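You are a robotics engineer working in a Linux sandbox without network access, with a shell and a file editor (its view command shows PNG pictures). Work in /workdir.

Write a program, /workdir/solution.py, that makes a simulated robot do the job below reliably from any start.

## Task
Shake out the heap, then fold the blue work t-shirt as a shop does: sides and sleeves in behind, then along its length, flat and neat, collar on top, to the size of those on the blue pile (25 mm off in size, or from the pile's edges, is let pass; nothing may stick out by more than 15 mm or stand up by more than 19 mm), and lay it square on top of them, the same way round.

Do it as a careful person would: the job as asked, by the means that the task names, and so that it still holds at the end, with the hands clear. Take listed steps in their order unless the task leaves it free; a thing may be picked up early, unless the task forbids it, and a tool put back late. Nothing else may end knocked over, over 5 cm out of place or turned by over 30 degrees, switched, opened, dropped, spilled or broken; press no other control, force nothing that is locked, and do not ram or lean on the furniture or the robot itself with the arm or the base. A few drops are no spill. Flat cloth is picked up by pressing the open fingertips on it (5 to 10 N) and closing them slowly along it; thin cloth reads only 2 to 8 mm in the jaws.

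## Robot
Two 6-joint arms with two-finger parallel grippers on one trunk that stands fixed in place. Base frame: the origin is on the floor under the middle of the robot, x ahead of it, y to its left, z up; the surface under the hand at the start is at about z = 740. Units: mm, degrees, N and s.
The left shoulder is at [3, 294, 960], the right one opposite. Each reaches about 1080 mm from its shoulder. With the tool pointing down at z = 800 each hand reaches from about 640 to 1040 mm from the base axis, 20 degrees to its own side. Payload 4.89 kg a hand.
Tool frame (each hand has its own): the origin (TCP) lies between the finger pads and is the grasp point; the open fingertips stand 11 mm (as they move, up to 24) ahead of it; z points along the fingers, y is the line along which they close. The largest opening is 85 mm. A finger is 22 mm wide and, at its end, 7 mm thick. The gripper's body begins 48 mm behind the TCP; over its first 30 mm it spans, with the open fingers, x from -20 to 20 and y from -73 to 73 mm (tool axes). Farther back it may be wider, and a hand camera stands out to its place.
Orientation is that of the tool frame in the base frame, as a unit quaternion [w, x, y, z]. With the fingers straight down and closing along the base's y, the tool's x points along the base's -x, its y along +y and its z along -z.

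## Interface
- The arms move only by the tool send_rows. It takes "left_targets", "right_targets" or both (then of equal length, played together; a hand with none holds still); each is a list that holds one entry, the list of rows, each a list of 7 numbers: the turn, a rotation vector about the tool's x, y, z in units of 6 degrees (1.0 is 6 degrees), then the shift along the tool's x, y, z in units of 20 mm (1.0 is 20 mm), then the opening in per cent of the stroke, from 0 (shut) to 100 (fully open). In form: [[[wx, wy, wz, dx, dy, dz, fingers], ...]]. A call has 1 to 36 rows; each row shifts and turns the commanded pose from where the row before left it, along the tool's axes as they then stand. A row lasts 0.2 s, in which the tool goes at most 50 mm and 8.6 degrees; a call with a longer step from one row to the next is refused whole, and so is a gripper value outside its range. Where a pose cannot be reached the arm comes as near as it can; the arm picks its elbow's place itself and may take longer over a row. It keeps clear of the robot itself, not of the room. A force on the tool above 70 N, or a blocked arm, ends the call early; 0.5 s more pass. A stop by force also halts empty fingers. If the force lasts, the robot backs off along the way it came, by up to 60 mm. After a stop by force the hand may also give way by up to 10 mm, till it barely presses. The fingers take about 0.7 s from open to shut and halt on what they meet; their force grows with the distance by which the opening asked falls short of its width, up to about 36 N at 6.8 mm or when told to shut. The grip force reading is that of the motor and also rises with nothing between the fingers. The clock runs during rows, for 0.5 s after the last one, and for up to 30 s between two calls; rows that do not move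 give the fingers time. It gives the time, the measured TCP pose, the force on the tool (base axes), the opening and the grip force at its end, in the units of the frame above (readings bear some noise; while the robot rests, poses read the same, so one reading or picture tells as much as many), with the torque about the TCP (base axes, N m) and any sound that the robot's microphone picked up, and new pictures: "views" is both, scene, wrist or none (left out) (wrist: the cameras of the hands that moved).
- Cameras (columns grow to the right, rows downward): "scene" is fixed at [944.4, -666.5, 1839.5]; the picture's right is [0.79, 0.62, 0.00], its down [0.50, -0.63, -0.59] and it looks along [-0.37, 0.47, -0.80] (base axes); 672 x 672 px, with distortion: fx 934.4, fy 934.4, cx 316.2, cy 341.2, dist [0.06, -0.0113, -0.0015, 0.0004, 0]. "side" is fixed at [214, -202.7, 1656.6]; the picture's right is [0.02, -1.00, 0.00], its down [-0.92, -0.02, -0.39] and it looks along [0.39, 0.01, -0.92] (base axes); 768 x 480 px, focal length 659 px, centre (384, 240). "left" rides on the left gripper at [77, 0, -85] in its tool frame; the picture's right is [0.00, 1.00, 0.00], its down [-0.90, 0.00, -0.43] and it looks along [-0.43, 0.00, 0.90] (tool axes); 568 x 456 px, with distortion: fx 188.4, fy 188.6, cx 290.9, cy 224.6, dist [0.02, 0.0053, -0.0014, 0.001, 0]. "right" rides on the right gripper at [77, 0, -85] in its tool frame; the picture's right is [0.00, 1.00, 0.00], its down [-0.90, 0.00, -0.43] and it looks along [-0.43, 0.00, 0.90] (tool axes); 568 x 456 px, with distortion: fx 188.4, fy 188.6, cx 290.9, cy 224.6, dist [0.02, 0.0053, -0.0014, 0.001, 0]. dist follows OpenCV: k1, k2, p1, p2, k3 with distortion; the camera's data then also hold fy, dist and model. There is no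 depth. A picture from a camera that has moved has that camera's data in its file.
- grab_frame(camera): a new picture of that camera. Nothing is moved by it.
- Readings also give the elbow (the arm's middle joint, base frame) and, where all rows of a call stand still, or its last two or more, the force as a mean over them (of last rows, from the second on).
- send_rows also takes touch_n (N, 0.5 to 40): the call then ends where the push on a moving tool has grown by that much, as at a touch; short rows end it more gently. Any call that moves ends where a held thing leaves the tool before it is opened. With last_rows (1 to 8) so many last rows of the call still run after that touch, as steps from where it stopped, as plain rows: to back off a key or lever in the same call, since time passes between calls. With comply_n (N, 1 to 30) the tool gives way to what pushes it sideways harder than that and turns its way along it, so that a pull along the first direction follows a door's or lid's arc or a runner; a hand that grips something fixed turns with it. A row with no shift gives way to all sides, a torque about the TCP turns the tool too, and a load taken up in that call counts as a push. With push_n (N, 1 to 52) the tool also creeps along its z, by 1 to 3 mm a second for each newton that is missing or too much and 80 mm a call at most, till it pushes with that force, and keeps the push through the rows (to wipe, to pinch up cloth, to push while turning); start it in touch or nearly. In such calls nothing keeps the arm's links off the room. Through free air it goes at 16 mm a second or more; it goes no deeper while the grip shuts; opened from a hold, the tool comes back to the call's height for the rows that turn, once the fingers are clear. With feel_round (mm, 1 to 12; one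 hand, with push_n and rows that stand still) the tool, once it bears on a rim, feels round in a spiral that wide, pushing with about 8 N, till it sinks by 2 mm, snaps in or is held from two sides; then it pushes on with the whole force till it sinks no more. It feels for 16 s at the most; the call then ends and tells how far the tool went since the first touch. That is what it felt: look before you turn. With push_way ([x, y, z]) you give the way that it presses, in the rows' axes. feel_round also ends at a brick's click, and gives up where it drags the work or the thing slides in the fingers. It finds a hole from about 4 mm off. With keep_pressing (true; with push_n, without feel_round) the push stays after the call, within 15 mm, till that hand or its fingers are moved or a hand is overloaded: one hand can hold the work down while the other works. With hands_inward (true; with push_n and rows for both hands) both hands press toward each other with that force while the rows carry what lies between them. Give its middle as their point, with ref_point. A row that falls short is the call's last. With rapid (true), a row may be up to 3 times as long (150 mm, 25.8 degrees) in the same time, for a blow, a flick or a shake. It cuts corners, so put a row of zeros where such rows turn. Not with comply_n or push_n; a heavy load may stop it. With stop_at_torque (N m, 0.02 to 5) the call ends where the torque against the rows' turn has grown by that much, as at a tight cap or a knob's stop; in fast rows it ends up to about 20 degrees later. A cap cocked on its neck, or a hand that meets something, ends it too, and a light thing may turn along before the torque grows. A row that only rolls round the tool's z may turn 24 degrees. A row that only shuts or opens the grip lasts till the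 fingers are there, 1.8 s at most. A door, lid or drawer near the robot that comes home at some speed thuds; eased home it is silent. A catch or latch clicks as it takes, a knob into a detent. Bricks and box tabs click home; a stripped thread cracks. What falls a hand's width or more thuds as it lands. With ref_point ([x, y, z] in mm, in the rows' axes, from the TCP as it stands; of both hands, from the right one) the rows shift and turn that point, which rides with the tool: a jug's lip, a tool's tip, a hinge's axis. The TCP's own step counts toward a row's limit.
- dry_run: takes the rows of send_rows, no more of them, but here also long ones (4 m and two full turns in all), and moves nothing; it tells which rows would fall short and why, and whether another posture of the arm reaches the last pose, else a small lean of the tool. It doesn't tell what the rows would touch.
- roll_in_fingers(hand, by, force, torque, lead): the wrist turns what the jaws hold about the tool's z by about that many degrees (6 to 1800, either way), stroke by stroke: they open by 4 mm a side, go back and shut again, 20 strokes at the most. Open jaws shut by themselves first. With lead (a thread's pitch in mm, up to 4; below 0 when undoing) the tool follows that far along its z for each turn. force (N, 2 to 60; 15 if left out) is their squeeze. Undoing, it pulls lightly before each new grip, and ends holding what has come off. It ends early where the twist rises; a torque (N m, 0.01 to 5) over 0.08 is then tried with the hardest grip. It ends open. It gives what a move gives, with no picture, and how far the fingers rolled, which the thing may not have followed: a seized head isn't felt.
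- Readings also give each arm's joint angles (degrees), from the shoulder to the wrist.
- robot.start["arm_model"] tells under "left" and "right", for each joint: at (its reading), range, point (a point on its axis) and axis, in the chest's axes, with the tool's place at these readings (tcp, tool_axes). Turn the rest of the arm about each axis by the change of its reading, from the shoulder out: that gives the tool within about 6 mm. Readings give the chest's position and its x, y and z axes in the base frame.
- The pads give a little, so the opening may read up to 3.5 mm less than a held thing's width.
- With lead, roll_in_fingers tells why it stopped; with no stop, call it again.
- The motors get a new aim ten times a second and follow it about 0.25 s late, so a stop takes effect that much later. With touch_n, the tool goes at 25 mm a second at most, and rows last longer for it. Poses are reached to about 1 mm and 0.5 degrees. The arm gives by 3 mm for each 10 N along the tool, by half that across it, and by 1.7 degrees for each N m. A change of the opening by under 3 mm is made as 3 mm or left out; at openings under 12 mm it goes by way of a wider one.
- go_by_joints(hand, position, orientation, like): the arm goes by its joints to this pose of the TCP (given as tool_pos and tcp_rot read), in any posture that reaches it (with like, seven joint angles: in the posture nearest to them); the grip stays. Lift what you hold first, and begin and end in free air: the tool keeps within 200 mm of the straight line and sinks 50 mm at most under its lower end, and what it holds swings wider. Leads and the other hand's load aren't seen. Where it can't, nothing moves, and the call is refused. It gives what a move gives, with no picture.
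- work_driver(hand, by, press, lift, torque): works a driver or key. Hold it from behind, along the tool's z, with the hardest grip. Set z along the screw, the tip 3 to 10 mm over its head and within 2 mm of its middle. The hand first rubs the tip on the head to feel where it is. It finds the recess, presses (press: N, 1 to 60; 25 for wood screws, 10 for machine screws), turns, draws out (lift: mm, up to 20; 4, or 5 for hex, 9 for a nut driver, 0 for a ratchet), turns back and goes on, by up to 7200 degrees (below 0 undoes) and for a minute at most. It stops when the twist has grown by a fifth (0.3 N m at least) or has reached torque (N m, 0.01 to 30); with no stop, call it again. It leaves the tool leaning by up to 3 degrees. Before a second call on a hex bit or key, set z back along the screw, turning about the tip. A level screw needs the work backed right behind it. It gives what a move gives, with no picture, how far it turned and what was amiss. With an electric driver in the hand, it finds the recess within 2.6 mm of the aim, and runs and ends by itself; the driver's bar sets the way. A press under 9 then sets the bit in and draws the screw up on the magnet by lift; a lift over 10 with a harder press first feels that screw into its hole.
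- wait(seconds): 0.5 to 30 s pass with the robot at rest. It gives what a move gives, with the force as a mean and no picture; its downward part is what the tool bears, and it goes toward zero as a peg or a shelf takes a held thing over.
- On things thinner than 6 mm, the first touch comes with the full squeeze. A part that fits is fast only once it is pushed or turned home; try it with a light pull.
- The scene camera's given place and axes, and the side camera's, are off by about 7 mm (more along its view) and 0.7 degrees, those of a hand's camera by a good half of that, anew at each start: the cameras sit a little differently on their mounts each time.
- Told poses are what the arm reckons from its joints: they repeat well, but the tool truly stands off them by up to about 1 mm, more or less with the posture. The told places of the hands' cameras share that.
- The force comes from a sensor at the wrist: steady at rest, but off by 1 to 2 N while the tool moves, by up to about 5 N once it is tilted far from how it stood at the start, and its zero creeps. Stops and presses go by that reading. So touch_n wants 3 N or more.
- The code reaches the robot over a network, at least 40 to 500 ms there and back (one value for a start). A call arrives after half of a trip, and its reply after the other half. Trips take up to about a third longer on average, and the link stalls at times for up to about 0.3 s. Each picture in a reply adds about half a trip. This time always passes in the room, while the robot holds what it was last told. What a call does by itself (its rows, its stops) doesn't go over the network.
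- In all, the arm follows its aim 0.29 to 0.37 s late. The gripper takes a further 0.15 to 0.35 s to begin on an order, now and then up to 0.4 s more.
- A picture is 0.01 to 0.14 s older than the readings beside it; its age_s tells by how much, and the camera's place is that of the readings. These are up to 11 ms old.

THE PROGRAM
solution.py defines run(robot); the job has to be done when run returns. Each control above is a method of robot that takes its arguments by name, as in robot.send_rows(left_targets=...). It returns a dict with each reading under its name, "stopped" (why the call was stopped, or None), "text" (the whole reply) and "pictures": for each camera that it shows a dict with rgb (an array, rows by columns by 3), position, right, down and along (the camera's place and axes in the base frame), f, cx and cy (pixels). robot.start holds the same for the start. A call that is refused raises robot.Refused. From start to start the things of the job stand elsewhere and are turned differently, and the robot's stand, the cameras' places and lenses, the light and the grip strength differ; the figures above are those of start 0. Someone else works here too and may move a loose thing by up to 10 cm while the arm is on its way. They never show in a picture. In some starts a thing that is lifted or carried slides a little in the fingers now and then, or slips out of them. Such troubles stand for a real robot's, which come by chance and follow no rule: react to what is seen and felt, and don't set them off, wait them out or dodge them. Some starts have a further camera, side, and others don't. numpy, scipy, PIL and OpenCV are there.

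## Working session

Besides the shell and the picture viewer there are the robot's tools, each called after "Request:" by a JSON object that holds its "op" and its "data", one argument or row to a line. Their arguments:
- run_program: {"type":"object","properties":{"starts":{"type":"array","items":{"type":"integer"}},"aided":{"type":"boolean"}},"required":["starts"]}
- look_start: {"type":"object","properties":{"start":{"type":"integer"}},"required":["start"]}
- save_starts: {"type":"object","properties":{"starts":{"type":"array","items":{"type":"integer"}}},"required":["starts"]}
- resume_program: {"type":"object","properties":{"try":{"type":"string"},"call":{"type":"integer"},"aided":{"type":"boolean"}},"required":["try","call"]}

Start 0 reads:
clock: 0.0
left_tool_pos: [558.3, 49.7, 1047.2]
left_tcp_rot: [0.0, 0.0, 1.0, 0.0]
left_force: [0.0, 0.0, 0.0]
left_torque: [0.0, 0.0, 0.0]
left_gripper_width: 85.2
left_grasp_force: 0.1
left_joint angles: [24.2, 16.7, 0.0, 84.7, 101.4, 90.0, 24.2]
left_elbow: [169.0, 364.0, 1366.9]
right_tool_pos: [635.2, -445.3, 1063.5]
right_tcp_rot: [0.001, 0.001, 1.0, 0.0]
right_force: [0.0, 0.0, 0.0]
right_torque: [0.0, 0.0, 0.0]
right_gripper_width: 85.2
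right_grasp_force: 0.1
right_joint angles: [-16.0, 10.1, 0.0, 90.6, 100.8, 90.0, -15.8]
right_elbow: [134.0, -434.1, 1378.0]
chest position: [0.1, -0.1, 960.1]
chest axes: [[1.0, -0.0002, 0.0], [0.0002, 1.0, 0.0], [0.0, 0.0, 1.0]]
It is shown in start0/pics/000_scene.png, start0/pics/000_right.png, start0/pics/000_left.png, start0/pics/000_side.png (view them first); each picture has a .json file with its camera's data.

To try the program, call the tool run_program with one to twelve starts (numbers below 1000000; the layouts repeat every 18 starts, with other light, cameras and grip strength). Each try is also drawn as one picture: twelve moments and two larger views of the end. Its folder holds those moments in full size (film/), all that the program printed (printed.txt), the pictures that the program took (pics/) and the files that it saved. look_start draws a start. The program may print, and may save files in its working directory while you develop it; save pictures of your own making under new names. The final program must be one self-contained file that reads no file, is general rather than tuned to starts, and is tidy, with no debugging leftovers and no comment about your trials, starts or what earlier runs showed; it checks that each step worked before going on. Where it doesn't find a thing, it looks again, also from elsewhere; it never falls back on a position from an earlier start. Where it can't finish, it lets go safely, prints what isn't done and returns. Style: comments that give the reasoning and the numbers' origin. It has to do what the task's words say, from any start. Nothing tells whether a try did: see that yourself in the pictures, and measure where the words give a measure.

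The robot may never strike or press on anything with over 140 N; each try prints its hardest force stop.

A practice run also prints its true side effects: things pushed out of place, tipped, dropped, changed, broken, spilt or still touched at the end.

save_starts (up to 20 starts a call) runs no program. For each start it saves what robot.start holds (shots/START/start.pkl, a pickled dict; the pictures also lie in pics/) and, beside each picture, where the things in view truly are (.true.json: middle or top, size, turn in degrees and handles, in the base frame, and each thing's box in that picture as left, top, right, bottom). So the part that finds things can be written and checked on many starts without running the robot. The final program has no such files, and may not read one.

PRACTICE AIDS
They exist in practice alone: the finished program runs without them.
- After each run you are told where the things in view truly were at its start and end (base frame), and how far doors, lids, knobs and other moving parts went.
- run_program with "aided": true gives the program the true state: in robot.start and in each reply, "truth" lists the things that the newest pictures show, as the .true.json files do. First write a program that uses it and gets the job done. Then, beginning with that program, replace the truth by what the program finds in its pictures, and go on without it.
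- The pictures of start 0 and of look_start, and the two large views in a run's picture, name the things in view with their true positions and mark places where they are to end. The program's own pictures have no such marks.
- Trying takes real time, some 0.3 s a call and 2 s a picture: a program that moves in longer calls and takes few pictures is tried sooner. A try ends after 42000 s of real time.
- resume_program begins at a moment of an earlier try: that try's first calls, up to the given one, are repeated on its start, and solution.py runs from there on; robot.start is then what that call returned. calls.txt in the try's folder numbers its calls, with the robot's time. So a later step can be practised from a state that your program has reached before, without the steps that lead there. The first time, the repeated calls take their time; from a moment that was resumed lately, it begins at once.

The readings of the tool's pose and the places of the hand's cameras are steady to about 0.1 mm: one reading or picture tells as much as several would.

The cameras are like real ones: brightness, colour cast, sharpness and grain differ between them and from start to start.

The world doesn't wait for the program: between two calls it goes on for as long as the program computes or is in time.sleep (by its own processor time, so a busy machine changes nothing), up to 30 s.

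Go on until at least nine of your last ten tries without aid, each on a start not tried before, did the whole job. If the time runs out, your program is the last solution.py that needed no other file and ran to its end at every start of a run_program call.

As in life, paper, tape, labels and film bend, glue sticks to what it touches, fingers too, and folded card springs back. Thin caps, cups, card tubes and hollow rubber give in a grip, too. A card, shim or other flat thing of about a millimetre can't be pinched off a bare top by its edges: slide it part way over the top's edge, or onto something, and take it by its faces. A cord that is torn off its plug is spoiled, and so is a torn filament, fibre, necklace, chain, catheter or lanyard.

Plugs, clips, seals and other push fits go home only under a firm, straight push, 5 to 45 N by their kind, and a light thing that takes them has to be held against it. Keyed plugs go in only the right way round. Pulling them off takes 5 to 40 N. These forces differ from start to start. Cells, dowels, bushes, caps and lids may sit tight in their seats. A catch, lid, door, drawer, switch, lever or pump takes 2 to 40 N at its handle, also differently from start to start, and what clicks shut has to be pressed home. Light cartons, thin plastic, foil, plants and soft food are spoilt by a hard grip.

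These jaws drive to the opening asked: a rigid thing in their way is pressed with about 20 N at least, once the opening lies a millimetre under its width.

```bash
cd /workdir; ls -laR . | head -50; cat start0/pics/*.json; nproc; free -g; python3 -V
```

```text
.:
total 16
drwxr-xr-x  4 agent agent 4096 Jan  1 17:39 .
drwxr-xr-x 22 root  root  4096 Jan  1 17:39 ..
drwxr-xr-x  2 agent agent 4096 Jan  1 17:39 pics
drwxr-xr-x  3 agent agent 4096 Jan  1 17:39 start0

./pics:
total 8
drwxr-xr-x 2 agent agent 4096 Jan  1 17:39 .
drwxr-xr-x 4 agent agent 4096 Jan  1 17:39 ..

./start0:
total 12
drwxr-xr-x 3 agent agent 4096 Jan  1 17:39 .
drwxr-xr-x 4 agent agent 4096 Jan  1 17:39 ..
drwxr-xr-x 2 agent agent 4096 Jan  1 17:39 pics

./start0/pics:
total 1612
drwxr-xr-x 2 agent agent   4096 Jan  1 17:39 .
drwxr-xr-x 3 agent agent   4096 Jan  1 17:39 ..
-rw-r--r-- 1 agent agent    267 Jan  1  1970 000_left.json
-rw-r--r-- 1 agent agent 270983 Jan  1  1970 000_left.png
-rw-r--r-- 1 agent agent    269 Jan  1  1970 000_right.json
-rw-r--r-- 1 agent agent 341570 Jan  1  1970 000_right.png
-rw-r--r-- 1 agent agent    272 Jan  1  1970 000_scene.json
-rw-r--r-- 1 agent agent 621223 Jan  1  1970 000_scene.png
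-rw-r--r-- 1 agent agent    197 Jan  1  1970 000_side.json
-rw-r--r-- 1 agent agent 384699 Jan  1  1970 000_side.png
{"position": [480.9, 50.0, 1131.6], "right": [0.0003, 1.0, 0.0026], "down": [0.9027, -0.0014, 0.4302], "along": [0.4302, 0.0022, -0.9027], "f": 188.4, "cx": 290.9, "cy": 224.6, "fy": 188.6, "dist": [0.02, 0.0053, -0.0014, 0.001, 0], "model": "radial", "age_s": 0.026}{"position": [557.8, -445.6, 1147.7], "right": [0.0026, 1.0, 0.0022], "down": [0.9021, -0.0034, 0.4317], "along": [0.4317, 0.0009, -0.9021], "f": 188.4, "cx": 290.9, "cy": 224.6, "fy": 188.6, "dist": [0.02, 0.0053, -0.0014, 0.001, 0], "model": "radial", "age_s": 0.049}{"position": [944.4, -666.5, 1839.5], "right": [0.7857, 0.6187, 0.0], "down": [0.4973, -0.6315, -0.5949], "along": [-0.368, 0.4674, -0.8038], "f": 934.4, "cx": 316.2, "cy": 341.2, "fy": 934.4, "dist": [0.06, -0.0113, -0.0015, 0.0004, 0], "model": "radial", "age_s": 0.056}{"position": [214.0, -202.7, 1656.6], "right": [0.0182, -0.9998, 0.0], "down": [-0.9212, -0.0168, -0.3888], "along": [0.3888, 0.0071, -0.9213], "f": 659.4, "cx": 384.0, "cy": 240.0, "age_s": 0.029}2
               total        used        free      shared  buff/cache   available
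Mem:               3           0           3           0           0           3
Swap:              0           0           0
Python 3.13.15
```

View /workdir/start0/pics/000_scene.png

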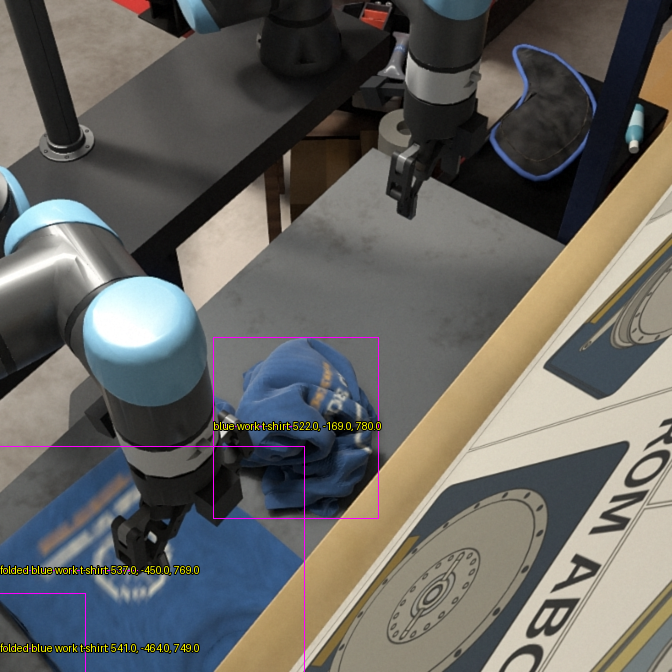

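View /workdir/start0/pics/000_side.png

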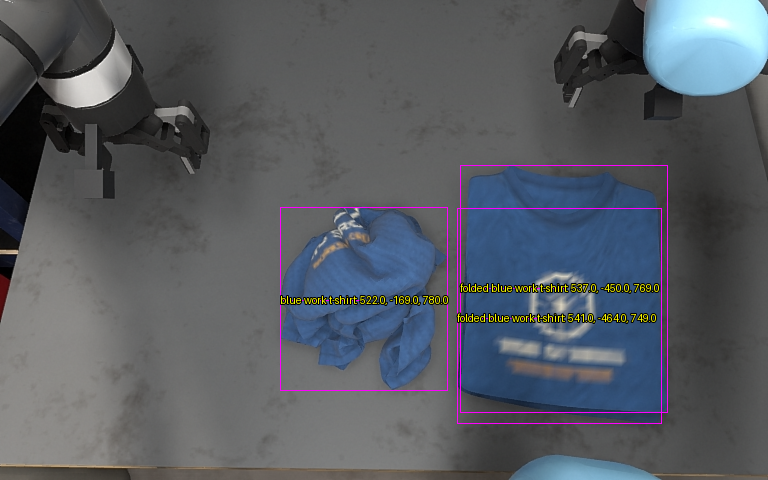

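View /workdir/start0/pics/000_left.png

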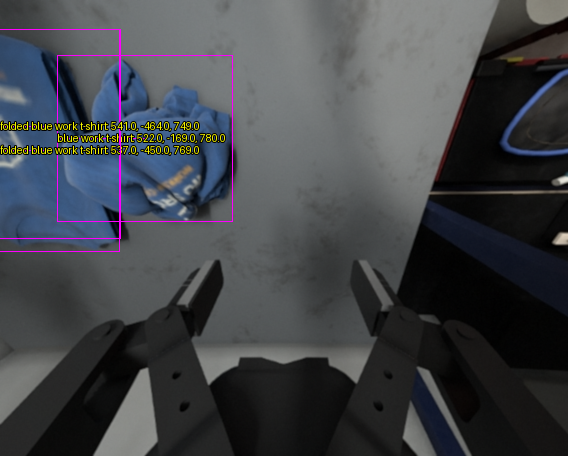

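View /workdir/start0/pics/000_right.png

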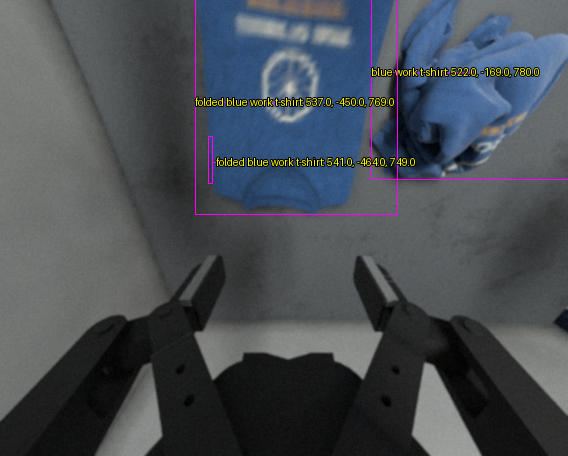

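Request:
{"op": "save_starts", "data": {
  "starts": [0,1,2,3,4,5,6,7,8,9,10,11,12,13,14,15,16,17]
}}

```text
shots/0: start.pkl, pics/000_scene.true.json, pics/000_right.true.json, pics/000_left.true.json, pics/000_side.true.json
shots/1: start.pkl, pics/000_scene.true.json, pics/000_right.true.json, pics/000_left.true.json, pics/000_side.true.json
shots/2: start.pkl, pics/000_scene.true.json, pics/000_right.true.json, pics/000_left.true.json, pics/000_side.true.json
shots/3: start.pkl, pics/000_scene.true.json, pics/000_right.true.json, pics/000_left.true.json, pics/000_side.true.json
shots/4: start.pkl, pics/000_scene.true.json, pics/000_right.true.json, pics/000_left.true.json, pics/000_side.true.json
shots/5: start.pkl, pics/000_scene.true.json, pics/000_right.true.json, pics/000_left.true.json, pics/000_side.true.json
shots/6: start.pkl, pics/000_scene.true.json, pics/000_right.true.json, pics/000_left.true.json, pics/000_side.true.json
shots/7: start.pkl, pics/000_scene.true.json, pics/000_right.true.json, pics/000_left.true.json, pics/000_side.true.json
shots/8: start.pkl, pics/000_scene.true.json, pics/000_right.true.json, pics/000_left.true.json, pics/000_side.true.json
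shots/9: start.pkl, pics/000_scene.true.json, pics/000_right.true.json, pics/000_left.true.json, pics/000_side.true.json
shots/10: start.pkl, pics/000_scene.true.json, pics/000_right.true.json, pics/000_left.true.json, pics/000_side.true.json
shots/11: start.pkl, pics/000_scene.true.json, pics/000_right.true.json, pics/000_left.true.json, pics/000_side.true.json
shots/12: start.pkl, pics/000_scene.true.json, pics/000_right.true.json, pics/000_left.true.json, pics/000_side.true.json
shots/13: start.pkl, pics/000_scene.true.json, pics/000_right.true.json, pics/000_left.true.json, pics/000_side.true.json
shots/14: start.pkl, pics/000_scene.true.json, pics/000_right.true.json, pics/000_left.true.json, pics/000_side.true.json
shots/15: start.pkl, pics/000_scene.true.json, pics/000_right.true.json, pics/000_left.true.json, pics/000_side.true.json
shots/16: start.pkl, pics/000_scene.true.json, pics/000_right.true.json, pics/000_left.true.json, pics/000_side.true.json
shots/17: start.pkl, pics/000_scene.true.json, pics/000_right.true.json, pics/000_left.true.json, pics/000_side.true.json
```

```bash
cd /workdir; ls shots/0 shots/0/pics; cat shots/0/pics/000_side.true.json; python3 -c "
import pickle
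s=pickle.load(open('shots/0/start.pkl','rb'))
for k,v in s.items():
    if k=='pictures':
        for c,p in v.items(): print(c,{a:(b if a!='rgb' else b.shape) for a,b in p.items()})
    else: print(k,':',v)
"; pip list 2>/dev/null; which gcc g++ cc clang rustc
```

```text
shots/0:
pics
start.pkl

shots/0/pics:
000_left.json
000_left.png
000_left.true.json
000_right.json
000_right.png
000_right.true.json
000_scene.json
000_scene.png
000_scene.true.json
000_side.json
000_side.png
000_side.true.json
{"time_s": 0.0, "things": [{"name": "blue work t-shirt", "centre": [522.0, -169.0, 780.0], "corners": [[603.0, -97.0, 741.0], [446.0, -57.0, 754.0], [389.0, -234.0, 750.0], [570.0, -290.0, 755.0]], "top_z": 877.0, "own_corners": [[414.0, -121.0, 742.0], [540.0, -155.0, 741.0], [390.0, -234.0, 741.0], [477.0, -79.0, 741.0]], "lies_open": 0.13, "neck": [639.0, -238.0, 745.0], "box": [280, 207, 447, 390]}, {"name": "folded blue work t-shirt", "centre": [537.0, -450.0, 769.0], "size": [286.0, 372.0, 20.0], "yaw": -95.0, "tilt": 0, "foot_top_z": [760.0, 779.0], "box": [460, 165, 667, 412]}, {"name": "folded blue work t-shirt", "centre": [541.0, -464.0, 749.0], "size": [286.0, 372.0, 20.0], "yaw": -98.0, "tilt": 0, "foot_top_z": [736.0, 762.0], "box": [457, 208, 661, 423]}]}stopped : None
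text : clock: 0.0
left_tool_pos: [558.3, 49.7, 1047.2]
left_tcp_rot: [0.0, 0.0, 1.0, 0.0]
left_force: [0.0, 0.0, 0.0]
left_torque: [0.0, 0.0, 0.0]
left_gripper_width: 85.2
left_grasp_force: 0.1
left_joint angles: [24.2, 16.7, 0.0, 84.7, 101.4, 90.0, 24.2]
left_elbow: [169.0, 364.0, 1366.9]
right_tool_pos: [635.2, -445.3, 1063.5]
right_tcp_rot: [0.001, 0.001, 1.0, 0.0]
right_force: [0.0, 0.0, 0.0]
right_torque: [0.0, 0.0, 0.0]
right_gripper_width: 85.2
right_grasp_force: 0.1
right_joint angles: [-16.0, 10.1, 0.0, 90.6, 100.8, 90.0, -15.8]
right_elbow: [134.0, -434.1, 1378.0]
chest position: [0.1, -0.1, 960.1]
chest axes: [[1.0, -0.0002, 0.0], [0.0002, 1.0, 0.0], [0.0, 0.0, 1.0]]
clock : 0.0
left_tool_pos : [558.3, 49.7, 1047.2]
left_tcp_rot : [0.0, 0.0, 1.0, 0.0]
left_force : [0.0, 0.0, 0.0]
left_torque : [0.0, 0.0, 0.0]
left_gripper_width : 85.2
left_grasp_force : 0.1
left_joint angles : [24.2, 16.7, 0.0, 84.7, 101.4, 90.0, 24.2]
left_elbow : [169.0, 364.0, 1366.9]
right_tool_pos : [635.2, -445.3, 1063.5]
right_tcp_rot : [0.001, 0.001, 1.0, 0.0]
right_force : [0.0, 0.0, 0.0]
right_torque : [0.0, 0.0, 0.0]
right_gripper_width : 85.2
right_grasp_force : 0.1
right_joint angles : [-16.0, 10.1, 0.0, 90.6, 100.8, 90.0, -15.8]
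right_elbow : [134.0, -434.1, 1378.0]
chest position : [0.1, -0.1, 960.1]
chest axes : [[1.0, -0.0002, 0.0], [0.0002, 1.0, 0.0], [0.0, 0.0, 1.0]]
scene {'position': array([ 944.4, -666.5, 1839.5]), 'right': array([0.7857, 0.6187, 0.    ]), 'down': array([ 0.4973, -0.6315, -0.5949]), 'along': array([-0.368 ,  0.4674, -0.8038]), 'f': 934.4, 'cx': 316.2, 'cy': 341.2, 'fy': 934.4, 'dist': array([ 0.06  , -0.0113, -0.0015,  0.0004,  0.    ]), 'model': 'radial', 'age_s': 0.056, 'rgb': (672, 672, 3)}
right {'position': array([ 557.8, -445.6, 1147.7]), 'right': array([0.0026, 1.    , 0.0022]), 'down': array([ 0.9021, -0.0034,  0.4317]), 'along': array([ 4.317e-01,  9.000e-04, -9.021e-01]), 'f': 188.4, 'cx': 290.9, 'cy': 224.6, 'fy': 188.6, 'dist': array([ 0.02  ,  0.0053, -0.0014,  0.001 ,  0.    ]), 'model': 'radial', 'age_s': 0.049, 'rgb': (456, 568, 3)}
left {'position': array([ 480.9,   50. , 1131.6]), 'right': array([3.0e-04, 1.0e+00, 2.6e-03]), 'down': array([ 0.9027, -0.0014,  0.4302]), 'along': array([ 0.4302,  0.0022, -0.9027]), 'f': 188.4, 'cx': 290.9, 'cy': 224.6, 'fy': 188.6, 'dist': array([ 0.02  ,  0.0053, -0.0014,  0.001 ,  0.    ]), 'model': 'radial', 'age_s': 0.026, 'rgb': (456, 568, 3)}
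side {'position': array([ 214. , -202.7, 1656.6]), 'right': array([ 0.0182, -0.9998,  0.    ]), 'down': array([-0.9212, -0.0168, -0.3888]), 'along': array([ 0.3888,  0.0071, -0.9213]), 'f': 659.4, 'cx': 384.0, 'cy': 240.0, 'age_s': 0.029, 'rgb': (480, 768, 3)}
arm_model : {'left': {'at': [24.16, 16.69, 0.0, 84.74, 101.41, 89.99, 24.15], 'range': [[-170.0, 170.0], [-95.0, 112.0], [0.0, 0.0], [2.0, 164.0], [-66.0, 273.0], [-170.0, 170.0], [-175.0, 175.0]], 'point': [[60.0, 420.0, 0.0], [3.5, 294.1, 0.0], [3.5, 294.1, 0.0], [168.5, 363.7, 407.1], [519.1, 206.4, 329.4], [467.1, 90.5, 329.4], [558.3, 49.6, 229.4]], 'axis': [[0.0, 0.0, -1.0], [0.4093, 0.9124, 0.0], [0.0, 0.0, 0.0], [0.4093, 0.9124, 0.0], [-0.4093, -0.9124, 0.0], [0.9124, -0.4093, -0.0003], [0.0004, 0.0, 1.0]], 'slides': [False, False, False, False, False, False, False], 'tcp': [558.2, 49.6, 87.4], 'tool_axes': [[-1.0, 0.0002, 0.0004], [0.0002, 1.0, 0.0], [-0.0004, 0.0, -1.0]]}, 'right': {'at': [-15.96, 10.11, 0.0, 90.63, 100.82, 90.01, -15.83], 'range': [[-170.0, 170.0], [-95.0, 112.0], [0.0, 0.0], [2.0, 164.0], [-66.0, 273.0], [-170.0, 170.0], [-175.0, 175.0]], 'point': [[60.0, -420.0, 0.0], [98.0, -287.3, 0.0], [98.0, -287.3, 0.0], [133.6, -433.8, 418.4], [503.9, -539.7, 345.4], [538.9, -417.6, 345.4], [635.1, -445.2, 245.5]], 'axis': [[0.0, 0.0, 1.0], [0.275, 0.9614, 0.0], [0.0, 0.0, 0.0], [0.275, 0.9614, 0.0], [-0.275, -0.9614, 0.0], [-0.9614, 0.275, -0.0015], [0.0014, -0.0005, -1.0]], 'slides': [False, False, False, False, False, False, False], 'tcp': [635.3, -445.2, 103.5], 'tool_axes': [[-1.0, 0.0023, -0.0014], [0.0023, 1.0, -0.0005], [0.0014, -0.0005, -1.0]]}}which: no gcc in (/usr/local/sbin:/usr/local/bin:/usr/sbin:/usr/bin:/sbin:/bin)
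which: no g++ in (/usr/local/sbin:/usr/local/bin:/usr/sbin:/usr/bin:/sbin:/bin)
which: no cc in (/usr/local/sbin:/usr/local/bin:/usr/sbin:/usr/bin:/sbin:/bin)
which: no clang in (/usr/local/sbin:/usr/local/bin:/usr/sbin:/usr/bin:/sbin:/bin)
which: no rustc in (/usr/local/sbin:/usr/local/bin:/usr/sbin:/usr/bin:/sbin:/bin)
```

```bash
cd /workdir; python3 -c "
import pickle,json
import numpy as np
for i in range(18):
    s=pickle.load(open(f'shots/{i}/start.pkl','rb'))
    print(i,list(s['pictures']),s['left_tool_pos'],s['right_tool_pos'], s['pictures']['scene']['position'], s['pictures']['side']['position'] if 'side' in s['pictures'] else None)
    seen={}
    for c in s['pictures']:
        t=json.load(open(f'shots/{i}/pics/000_{c}.true.json'))
        for o in (t if isinstance(t,list) else t.get('things',t)):
            seen[str({k:v for k,v in o.items() if k!='box'})]=1
    for k in seen: print('    ',k)
"
```

```text
0 ['scene', 'right', 'left', 'side'] [558.3, 49.7, 1047.2] [635.2, -445.3, 1063.5] [ 944.4 -666.5 1839.5] [ 214.  -202.7 1656.6]
     {'name': 'blue work t-shirt', 'centre': [522.0, -169.0, 780.0], 'corners': [[603.0, -97.0, 741.0], [446.0, -57.0, 754.0], [389.0, -234.0, 750.0], [570.0, -290.0, 755.0]], 'top_z': 877.0, 'own_corners': [[414.0, -121.0, 742.0], [540.0, -155.0, 741.0], [390.0, -234.0, 741.0], [477.0, -79.0, 741.0]], 'lies_open': 0.13, 'neck': [639.0, -238.0, 745.0]}
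     {'name': 'folded blue work t-shirt', 'centre': [537.0, -450.0, 769.0], 'size': [286.0, 372.0, 20.0], 'yaw': -95.0, 'tilt': 0, 'foot_top_z': [760.0, 779.0]}
     {'name': 'folded blue work t-shirt', 'centre': [541.0, -464.0, 749.0], 'size': [286.0, 372.0, 20.0], 'yaw': -98.0, 'tilt': 0, 'foot_top_z': [736.0, 762.0]}
1 ['scene', 'right', 'left', 'side'] [650.9, 320.3, 1016.8] [545.4, -128.9, 1035.6] [1055.7  404.9 1331.4] [ 344.6  -32.5 1596.8]
     {'name': 'blue work t-shirt', 'centre': [704.0, 53.0, 780.0], 'corners': [[809.0, -23.0, 755.0], [734.0, 158.0, 741.0], [579.0, 107.0, 754.0], [627.0, -73.0, 750.0]], 'top_z': 877.0, 'own_corners': [[587.0, 36.0, 742.0], [711.0, 74.0, 742.0], [628.0, -72.0, 741.0], [617.0, 105.0, 741.0]], 'lies_open': 0.13, 'neck': [840.0, 58.0, 745.0]}
     {'name': 'folded blue work t-shirt', 'centre': [619.0, -309.0, 769.0], 'size': [286.0, 372.0, 20.0], 'yaw': -92.0, 'tilt': 0, 'foot_top_z': [760.0, 779.0]}
     {'name': 'folded blue work t-shirt', 'centre': [625.0, -320.0, 749.0], 'size': [286.0, 372.0, 20.0], 'yaw': -94.0, 'tilt': 0, 'foot_top_z': [736.0, 762.0]}
2 ['scene', 'right', 'left', 'side'] [472.1, 302.9, 1105.2] [615.1, -235.9, 1055.4] [ 830.9  582.7 1345.8] [ 230.2    5.2 1721.1]
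     {'name': 'blue work t-shirt', 'centre': [492.0, 78.0, 780.0], 'corners': [[579.0, -19.0, 755.0], [542.0, 174.0, 741.0], [381.0, 156.0, 754.0], [390.0, -30.0, 750.0]], 'top_z': 877.0, 'own_corners': [[373.0, 85.0, 742.0], [503.0, 97.0, 742.0], [391.0, -29.0, 741.0], [418.0, 146.0, 741.0]], 'lies_open': 0.13, 'neck': [625.0, 54.0, 745.0]}
     {'name': 'folded blue work t-shirt', 'centre': [409.0, -303.0, 769.0], 'size': [286.0, 372.0, 20.0], 'yaw': -94.0, 'tilt': 0, 'foot_top_z': [760.0, 779.0]}
     {'name': 'folded blue work t-shirt', 'centre': [414.0, -316.0, 749.0], 'size': [286.0, 372.0, 20.0], 'yaw': -96.0, 'tilt': 0, 'foot_top_z': [736.0, 762.0]}
3 ['scene', 'right', 'left', 'side'] [652.8, 266.7, 1067.5] [628.9, -273.0, 1099.3] [ 220.   387.8 1549. ] [ 233.8 -325.1 1990.1]
     {'name': 'blue work t-shirt', 'centre': [557.0, 41.0, 780.0], 'corners': [[633.0, -64.0, 755.0], [617.0, 131.0, 741.0], [455.0, 131.0, 754.0], [444.0, -55.0, 750.0]], 'top_z': 877.0, 'own_corners': [[440.0, 61.0, 742.0], [570.0, 59.0, 742.0], [445.0, -54.0, 741.0], [490.0, 117.0, 741.0]], 'lies_open': 0.13, 'neck': [687.0, 3.0, 745.0]}
     {'name': 'folded blue work t-shirt', 'centre': [555.0, -354.0, 769.0], 'size': [286.0, 372.0, 20.0], 'yaw': -89.0, 'tilt': 0, 'foot_top_z': [760.0, 779.0]}
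     {'name': 'folded blue work t-shirt', 'centre': [561.0, -361.0, 749.0], 'size': [286.0, 372.0, 20.0], 'yaw': -92.0, 'tilt': 0, 'foot_top_z': [736.0, 762.0]}
4 ['scene', 'right', 'left', 'side'] [561.2, 219.1, 1085.9] [629.2, -344.4, 1102.5] [ 227.7 -445.  1605.8] [  22.6    6.9 2003.6]
     {'name': 'blue work t-shirt', 'centre': [540.0, -84.0, 780.0], 'corners': [[671.0, -113.0, 742.0], [587.0, 14.0, 741.0], [426.0, -9.0, 754.0], [441.0, -194.0, 750.0]], 'top_z': 877.0, 'own_corners': [[421.0, -80.0, 742.0], [550.0, -64.0, 741.0], [442.0, -194.0, 741.0], [463.0, -18.0, 741.0]], 'lies_open': 0.13, 'neck': [674.0, -103.0, 745.0]}
     {'name': 'folded blue work t-shirt', 'centre': [496.0, -375.0, 769.0], 'size': [286.0, 372.0, 20.0], 'yaw': -90.0, 'tilt': 0, 'foot_top_z': [760.0, 779.0]}
     {'name': 'folded blue work t-shirt', 'centre': [502.0, -384.0, 749.0], 'size': [286.0, 372.0, 20.0], 'yaw': -93.0, 'tilt': 0, 'foot_top_z': [736.0, 762.0]}
5 ['scene', 'right', 'left', 'side'] [583.8, 109.5, 1017.9] [502.5, -418.8, 1060.6] [ 757.8  252.7 1497.6] [ 220.5  -53.3 1649.9]
     {'name': 'blue work t-shirt', 'centre': [532.0, -194.0, 780.0], 'corners': [[629.0, -280.0, 755.0], [571.0, -93.0, 741.0], [413.0, -129.0, 754.0], [443.0, -312.0, 750.0]], 'top_z': 877.0, 'own_corners': [[413.0, -200.0, 742.0], [541.0, -174.0, 741.0], [444.0, -312.0, 741.0], [450.0, -134.0, 741.0]], 'lies_open': 0.13, 'neck': [667.0, -202.0, 745.0]}
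     {'name': 'folded blue work t-shirt', 'centre': [530.0, -496.0, 769.0], 'size': [286.0, 372.0, 20.0], 'yaw': -88.0, 'tilt': 0, 'foot_top_z': [760.0, 779.0]}
     {'name': 'folded blue work t-shirt', 'centre': [536.0, -502.0, 749.0], 'size': [286.0, 372.0, 20.0], 'yaw': -91.0, 'tilt': 0, 'foot_top_z': [736.0, 762.0]}
6 ['scene', 'right', 'left', 'side'] [532.1, 274.6, 1030.5] [633.4, -267.0, 1015.2] [ 298.4 -364.6 1532.9] [ 838.7   10.4 1628.5]
     {'name': 'blue work t-shirt', 'centre': [679.0, 20.0, 780.0], 'corners': [[749.0, -88.0, 755.0], [743.0, 107.0, 741.0], [581.0, 115.0, 754.0], [561.0, -70.0, 750.0]], 'top_z': 877.0, 'own_corners': [[562.0, 46.0, 742.0], [692.0, 37.0, 741.0], [562.0, -70.0, 741.0], [616.0, 99.0, 741.0]], 'lies_open': 0.13, 'neck': [806.0, -24.0, 745.0]}
     {'name': 'folded blue work t-shirt', 'centre': [629.0, -303.0, 769.0], 'size': [286.0, 372.0, 20.0], 'yaw': -95.0, 'tilt': 0, 'foot_top_z': [760.0, 779.0]}
     {'name': 'folded blue work t-shirt', 'centre': [633.0, -317.0, 749.0], 'size': [286.0, 372.0, 20.0], 'yaw': -98.0, 'tilt': 0, 'foot_top_z': [736.0, 762.0]}
7 ['scene', 'right', 'left', 'side'] [548.9, 114.7, 1056.4] [605.3, -478.5, 1047.5] [ 776.8 -650.3 1499.4] [ 309.6  -57.1 1706.5]
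     {'name': 'blue work t-shirt', 'centre': [612.0, -193.0, 780.0], 'corners': [[694.0, -293.0, 755.0], [667.0, -99.0, 741.0], [505.0, -110.0, 754.0], [505.0, -296.0, 750.0]], 'top_z': 877.0, 'own_corners': [[494.0, -180.0, 742.0], [624.0, -175.0, 742.0], [506.0, -295.0, 741.0], [541.0, -121.0, 741.0]], 'lies_open': 0.13, 'neck': [745.0, -223.0, 745.0]}
     {'name': 'folded blue work t-shirt', 'centre': [541.0, -549.0, 769.0], 'size': [286.0, 372.0, 20.0], 'yaw': -102.0, 'tilt': 0, 'foot_top_z': [760.0, 779.0]}
     {'name': 'folded blue work t-shirt', 'centre': [542.0, -555.0, 749.0], 'size': [286.0, 372.0, 20.0], 'yaw': -105.0, 'tilt': 0, 'foot_top_z': [736.0, 762.0]}
8 ['scene', 'right', 'left', 'side'] [509.4, 233.4, 1118.1] [584.5, -243.6, 1067.9] [ 877.4  563.6 1809.2] [ 581.   -57.1 1684.1]
     {'name': 'blue work t-shirt', 'centre': [689.0, 22.0, 780.0], 'corners': [[775.0, 89.0, 741.0], [620.0, 139.0, 754.0], [552.0, -33.0, 750.0], [728.0, -102.0, 755.0]], 'top_z': 877.0, 'own_corners': [[584.0, 78.0, 742.0], [707.0, 35.0, 742.0], [553.0, -34.0, 741.0], [650.0, 115.0, 741.0]], 'lies_open': 0.13, 'neck': [801.0, -55.0, 745.0]}
     {'name': 'folded blue work t-shirt', 'centre': [590.0, -349.0, 769.0], 'size': [286.0, 372.0, 20.0], 'yaw': -77.0, 'tilt': 0, 'foot_top_z': [760.0, 779.0]}
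     {'name': 'folded blue work t-shirt', 'centre': [594.0, -350.0, 749.0], 'size': [286.0, 372.0, 20.0], 'yaw': -80.0, 'tilt': 0, 'foot_top_z': [736.0, 762.0]}
9 ['scene', 'right', 'left', 'side'] [612.5, 230.3, 1012.4] [518.8, -316.6, 1106.2] [  98.7 -339.5 1547.7] [ 589.3   -6.9 1704.1]
     {'name': 'blue work t-shirt', 'centre': [551.0, -104.0, 780.0], 'corners': [[673.0, -163.0, 742.0], [619.0, -20.0, 741.0], [457.0, -6.0, 754.0], [430.0, -189.0, 750.0]], 'top_z': 877.0, 'own_corners': [[436.0, -74.0, 742.0], [565.0, -88.0, 741.0], [431.0, -190.0, 741.0], [491.0, -23.0, 741.0]], 'lies_open': 0.13, 'neck': [677.0, -154.0, 745.0]}
     {'name': 'folded blue work t-shirt', 'centre': [523.0, -349.0, 769.0], 'size': [286.0, 372.0, 20.0], 'yaw': -87.0, 'tilt': 0, 'foot_top_z': [760.0, 779.0]}
     {'name': 'folded blue work t-shirt', 'centre': [528.0, -354.0, 749.0], 'size': [286.0, 372.0, 20.0], 'yaw': -89.0, 'tilt': 0, 'foot_top_z': [736.0, 762.0]}
10 ['scene', 'right', 'left', 'side'] [599.4, 221.4, 1081.4] [494.0, -264.9, 1080.6] [ 782.8 -441.8 1485.6] [ 400.7   70.5 1675.6]
     {'name': 'blue work t-shirt', 'centre': [624.0, 47.0, 780.0], 'corners': [[696.0, -61.0, 755.0], [688.0, 135.0, 741.0], [526.0, 141.0, 754.0], [507.0, -44.0, 750.0]], 'top_z': 877.0, 'own_corners': [[508.0, 72.0, 742.0], [638.0, 64.0, 742.0], [508.0, -44.0, 741.0], [561.0, 126.0, 741.0]], 'lies_open': 0.13, 'neck': [753.0, 4.0, 745.0]}
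     {'name': 'folded blue work t-shirt', 'centre': [578.0, -330.0, 769.0], 'size': [286.0, 372.0, 20.0], 'yaw': -80.0, 'tilt': 0, 'foot_top_z': [760.0, 779.0]}
     {'name': 'folded blue work t-shirt', 'centre': [583.0, -329.0, 749.0], 'size': [286.0, 372.0, 20.0], 'yaw': -82.0, 'tilt': 0, 'foot_top_z': [736.0, 762.0]}
11 ['scene', 'right', 'left', 'side'] [544.3, 134.1, 1086.0] [607.5, -409.1, 1022.6] [ 277.8  383.9 1492.6] [ 188.3   13.8 2032.2]
     {'name': 'blue work t-shirt', 'centre': [454.0, -151.0, 780.0], 'corners': [[588.0, -169.0, 742.0], [493.0, -49.0, 741.0], [334.0, -86.0, 754.0], [365.0, -270.0, 750.0]], 'top_z': 877.0, 'own_corners': [[335.0, -158.0, 742.0], [463.0, -131.0, 742.0], [366.0, -269.0, 741.0], [372.0, -92.0, 741.0]], 'lies_open': 0.13, 'neck': [589.0, -159.0, 745.0]}
     {'name': 'folded blue work t-shirt', 'centre': [439.0, -493.0, 769.0], 'size': [286.0, 372.0, 20.0], 'yaw': -89.0, 'tilt': 0, 'foot_top_z': [760.0, 779.0]}
     {'name': 'folded blue work t-shirt', 'centre': [445.0, -500.0, 749.0], 'size': [286.0, 372.0, 20.0], 'yaw': -92.0, 'tilt': 0, 'foot_top_z': [736.0, 762.0]}
12 ['scene', 'right', 'left', 'side'] [473.9, 17.4, 1122.0] [477.4, -486.3, 1092.1] [ 768.1  249.4 1403.3] [ 205.3 -208.8 1678.3]
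     {'name': 'blue work t-shirt', 'centre': [471.0, -233.0, 780.0], 'corners': [[588.0, -287.0, 755.0], [480.0, -125.0, 741.0], [338.0, -205.0, 754.0], [419.0, -372.0, 750.0]], 'top_z': 877.0, 'own_corners': [[359.0, -273.0, 742.0], [474.0, -211.0, 742.0], [420.0, -371.0, 741.0], [376.0, -199.0, 741.0]], 'lies_open': 0.13, 'neck': [603.0, -202.0, 745.0]}
     {'name': 'folded blue work t-shirt', 'centre': [446.0, -572.0, 769.0], 'size': [286.0, 372.0, 20.0], 'yaw': -87.0, 'tilt': 0, 'foot_top_z': [760.0, 779.0]}
     {'name': 'folded blue work t-shirt', 'centre': [451.0, -578.0, 749.0], 'size': [286.0, 372.0, 20.0], 'yaw': -90.0, 'tilt': 0, 'foot_top_z': [736.0, 762.0]}
13 ['scene', 'right', 'left', 'side'] [530.1, 184.1, 1051.6] [534.6, -168.9, 1046.9] [ 969.3  341.8 1333.5] [ 356.2   32.7 1607.9]
     {'name': 'blue work t-shirt', 'centre': [669.0, 26.0, 780.0], 'corners': [[794.0, -24.0, 742.0], [732.0, 115.0, 741.0], [569.0, 118.0, 754.0], [554.0, -67.0, 750.0]], 'top_z': 877.0, 'own_corners': [[552.0, 49.0, 742.0], [683.0, 44.0, 742.0], [555.0, -67.0, 741.0], [604.0, 104.0, 741.0]], 'lies_open': 0.13, 'neck': [798.0, -15.0, 745.0]}
     {'name': 'folded blue work t-shirt', 'centre': [577.0, -324.0, 769.0], 'size': [286.0, 372.0, 20.0], 'yaw': -83.0, 'tilt': 0, 'foot_top_z': [760.0, 779.0]}
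     {'name': 'folded blue work t-shirt', 'centre': [581.0, -325.0, 749.0], 'size': [286.0, 372.0, 20.0], 'yaw': -86.0, 'tilt': 0, 'foot_top_z': [736.0, 762.0]}
14 ['scene', 'right', 'left', 'side'] [523.9, 199.1, 1028.4] [615.6, -257.4, 1068.3] [ 184.1  372.1 1531.8] [ 708.8   45.9 1652.5]
     {'name': 'blue work t-shirt', 'centre': [515.0, 39.0, 780.0], 'corners': [[611.0, -48.0, 755.0], [555.0, 140.0, 741.0], [396.0, 105.0, 754.0], [425.0, -78.0, 750.0]], 'top_z': 877.0, 'own_corners': [[396.0, 34.0, 742.0], [524.0, 59.0, 742.0], [426.0, -78.0, 741.0], [434.0, 99.0, 741.0]], 'lies_open': 0.13, 'neck': [650.0, 29.0, 745.0]}
     {'name': 'folded blue work t-shirt', 'centre': [468.0, -309.0, 769.0], 'size': [286.0, 372.0, 20.0], 'yaw': -96.0, 'tilt': 0, 'foot_top_z': [760.0, 779.0]}
     {'name': 'folded blue work t-shirt', 'centre': [472.0, -323.0, 749.0], 'size': [286.0, 372.0, 20.0], 'yaw': -99.0, 'tilt': 0, 'foot_top_z': [736.0, 762.0]}
15 ['scene', 'right', 'left', 'side'] [519.4, 211.3, 1057.4] [605.1, -381.2, 1023.3] [ 787.3 -393.7 1591.8] [ 280.6 -100.3 1710.3]
     {'name': 'blue work t-shirt', 'centre': [564.0, -80.0, 780.0], 'corners': [[641.0, -3.0, 741.0], [481.0, 27.0, 754.0], [434.0, -152.0, 750.0], [679.0, -151.0, 742.0]], 'top_z': 877.0, 'own_corners': [[453.0, -38.0, 742.0], [580.0, -65.0, 742.0], [435.0, -152.0, 741.0], [513.0, 7.0, 741.0]], 'lies_open': 0.13, 'neck': [684.0, -143.0, 745.0]}
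     {'name': 'folded blue work t-shirt', 'centre': [516.0, -371.0, 769.0], 'size': [286.0, 372.0, 20.0], 'yaw': -98.0, 'tilt': 0, 'foot_top_z': [760.0, 779.0]}
     {'name': 'folded blue work t-shirt', 'centre': [519.0, -383.0, 749.0], 'size': [286.0, 372.0, 20.0], 'yaw': -100.0, 'tilt': 0, 'foot_top_z': [736.0, 762.0]}
16 ['scene', 'right', 'left', 'side'] [557.0, 64.0, 1100.0] [528.5, -337.0, 1104.5] [ 876.9  686.8 1473.7] [ 209.1 -104.9 1650.7]
     {'name': 'blue work t-shirt', 'centre': [489.0, -77.0, 780.0], 'corners': [[611.0, -134.0, 742.0], [556.0, 9.0, 741.0], [394.0, 21.0, 754.0], [368.0, -163.0, 750.0]], 'top_z': 877.0, 'own_corners': [[373.0, -47.0, 742.0], [503.0, -60.0, 742.0], [369.0, -163.0, 741.0], [428.0, 4.0, 741.0]], 'lies_open': 0.13, 'neck': [615.0, -125.0, 745.0]}
     {'name': 'folded blue work t-shirt', 'centre': [465.0, -510.0, 769.0], 'size': [286.0, 372.0, 20.0], 'yaw': -86.0, 'tilt': 0, 'foot_top_z': [760.0, 779.0]}
     {'name': 'folded blue work t-shirt', 'centre': [470.0, -514.0, 749.0], 'size': [286.0, 372.0, 20.0], 'yaw': -89.0, 'tilt': 0, 'foot_top_z': [736.0, 762.0]}
17 ['scene', 'right', 'left', 'side'] [596.5, 362.7, 1081.8] [619.0, -249.2, 1107.2] [ 763.7  519.2 1560.2] [ 263.3  -62.7 1683.7]
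     {'name': 'blue work t-shirt', 'centre': [664.0, 1.0, 780.0], 'corners': [[747.0, 71.0, 741.0], [591.0, 116.0, 754.0], [528.0, -59.0, 750.0], [772.0, -80.0, 742.0]], 'top_z': 877.0, 'own_corners': [[557.0, 53.0, 742.0], [681.0, 14.0, 742.0], [529.0, -59.0, 741.0], [621.0, 93.0, 741.0]], 'lies_open': 0.13, 'neck': [778.0, -72.0, 745.0]}
     {'name': 'folded blue work t-shirt', 'centre': [627.0, -258.0, 769.0], 'size': [286.0, 372.0, 20.0], 'yaw': -99.0, 'tilt': 0, 'foot_top_z': [760.0, 779.0]}
     {'name': 'folded blue work t-shirt', 'centre': [630.0, -268.0, 749.0], 'size': [286.0, 372.0, 20.0], 'yaw': -102.0, 'tilt': 0, 'foot_top_z': [736.0, 762.0]}
```

```bash
cd /workdir; mkdir -p v; cat > mont.py <<'E'
import sys,cv2,numpy as np
def mont(imgs,cols,w,labels=None,h=None):
    out=[]
    if h is None: h=max(int(i.shape[0]*w/i.shape[1]) for i in imgs)
    for k,i in enumerate(imgs):
        s=min(w/i.shape[1],h/i.shape[0])
        r=cv2.resize(i,(int(i.shape[1]*s),int(i.shape[0]*s)),interpolation=cv2.INTER_AREA)
        c=np.zeros((h,w,3),np.uint8); c[:r.shape[0],:r.shape[1]]=r
        if labels: cv2.putText(c,str(labels[k]),(4,16),0,0.5,(0,255,255),1)
        out.append(c)
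    while len(out)%cols: out.append(np.zeros_like(out[0]))
    return np.vstack([np.hstack(out[i:i+cols]) for i in range(0,len(out),cols)])
if __name__=='__main__':
    o,cols,w=sys.argv[1],int(sys.argv[2]),int(sys.argv[3])
    fs=sys.argv[4:]
    cv2.imwrite(o,mont([cv2.imread(f) for f in fs],cols,w,['/'.join(f.split('/')[-3:])[-32:] for f in fs]))
E
python3 mont.py v/side.png 4 480 $(for i in $(seq 0 17); do echo shots/$i/pics/000_side.png; done)
python3 mont.py v/scene.png 6 320 $(for i in $(seq 0 17); do echo shots/$i/pics/000_scene.png; done)
python3 -c "import numba" ; python3 -c "import scipy,cv2,numpy;print(scipy.__version__,cv2.__version__,numpy.__version__)"; python3 -c "import matplotlib"; python3 -c "import mujoco"
```

```text
1.16.1 4.12.0 2.3.5Traceback (most recent call last):
  File "<string>", line 1, in <module>
    import numba
ModuleNotFoundError: No module named 'numba'
Traceback (most recent call last):
  File "<string>", line 1, in <module>
    import matplotlib
ModuleNotFoundError: No module named 'matplotlib'
```

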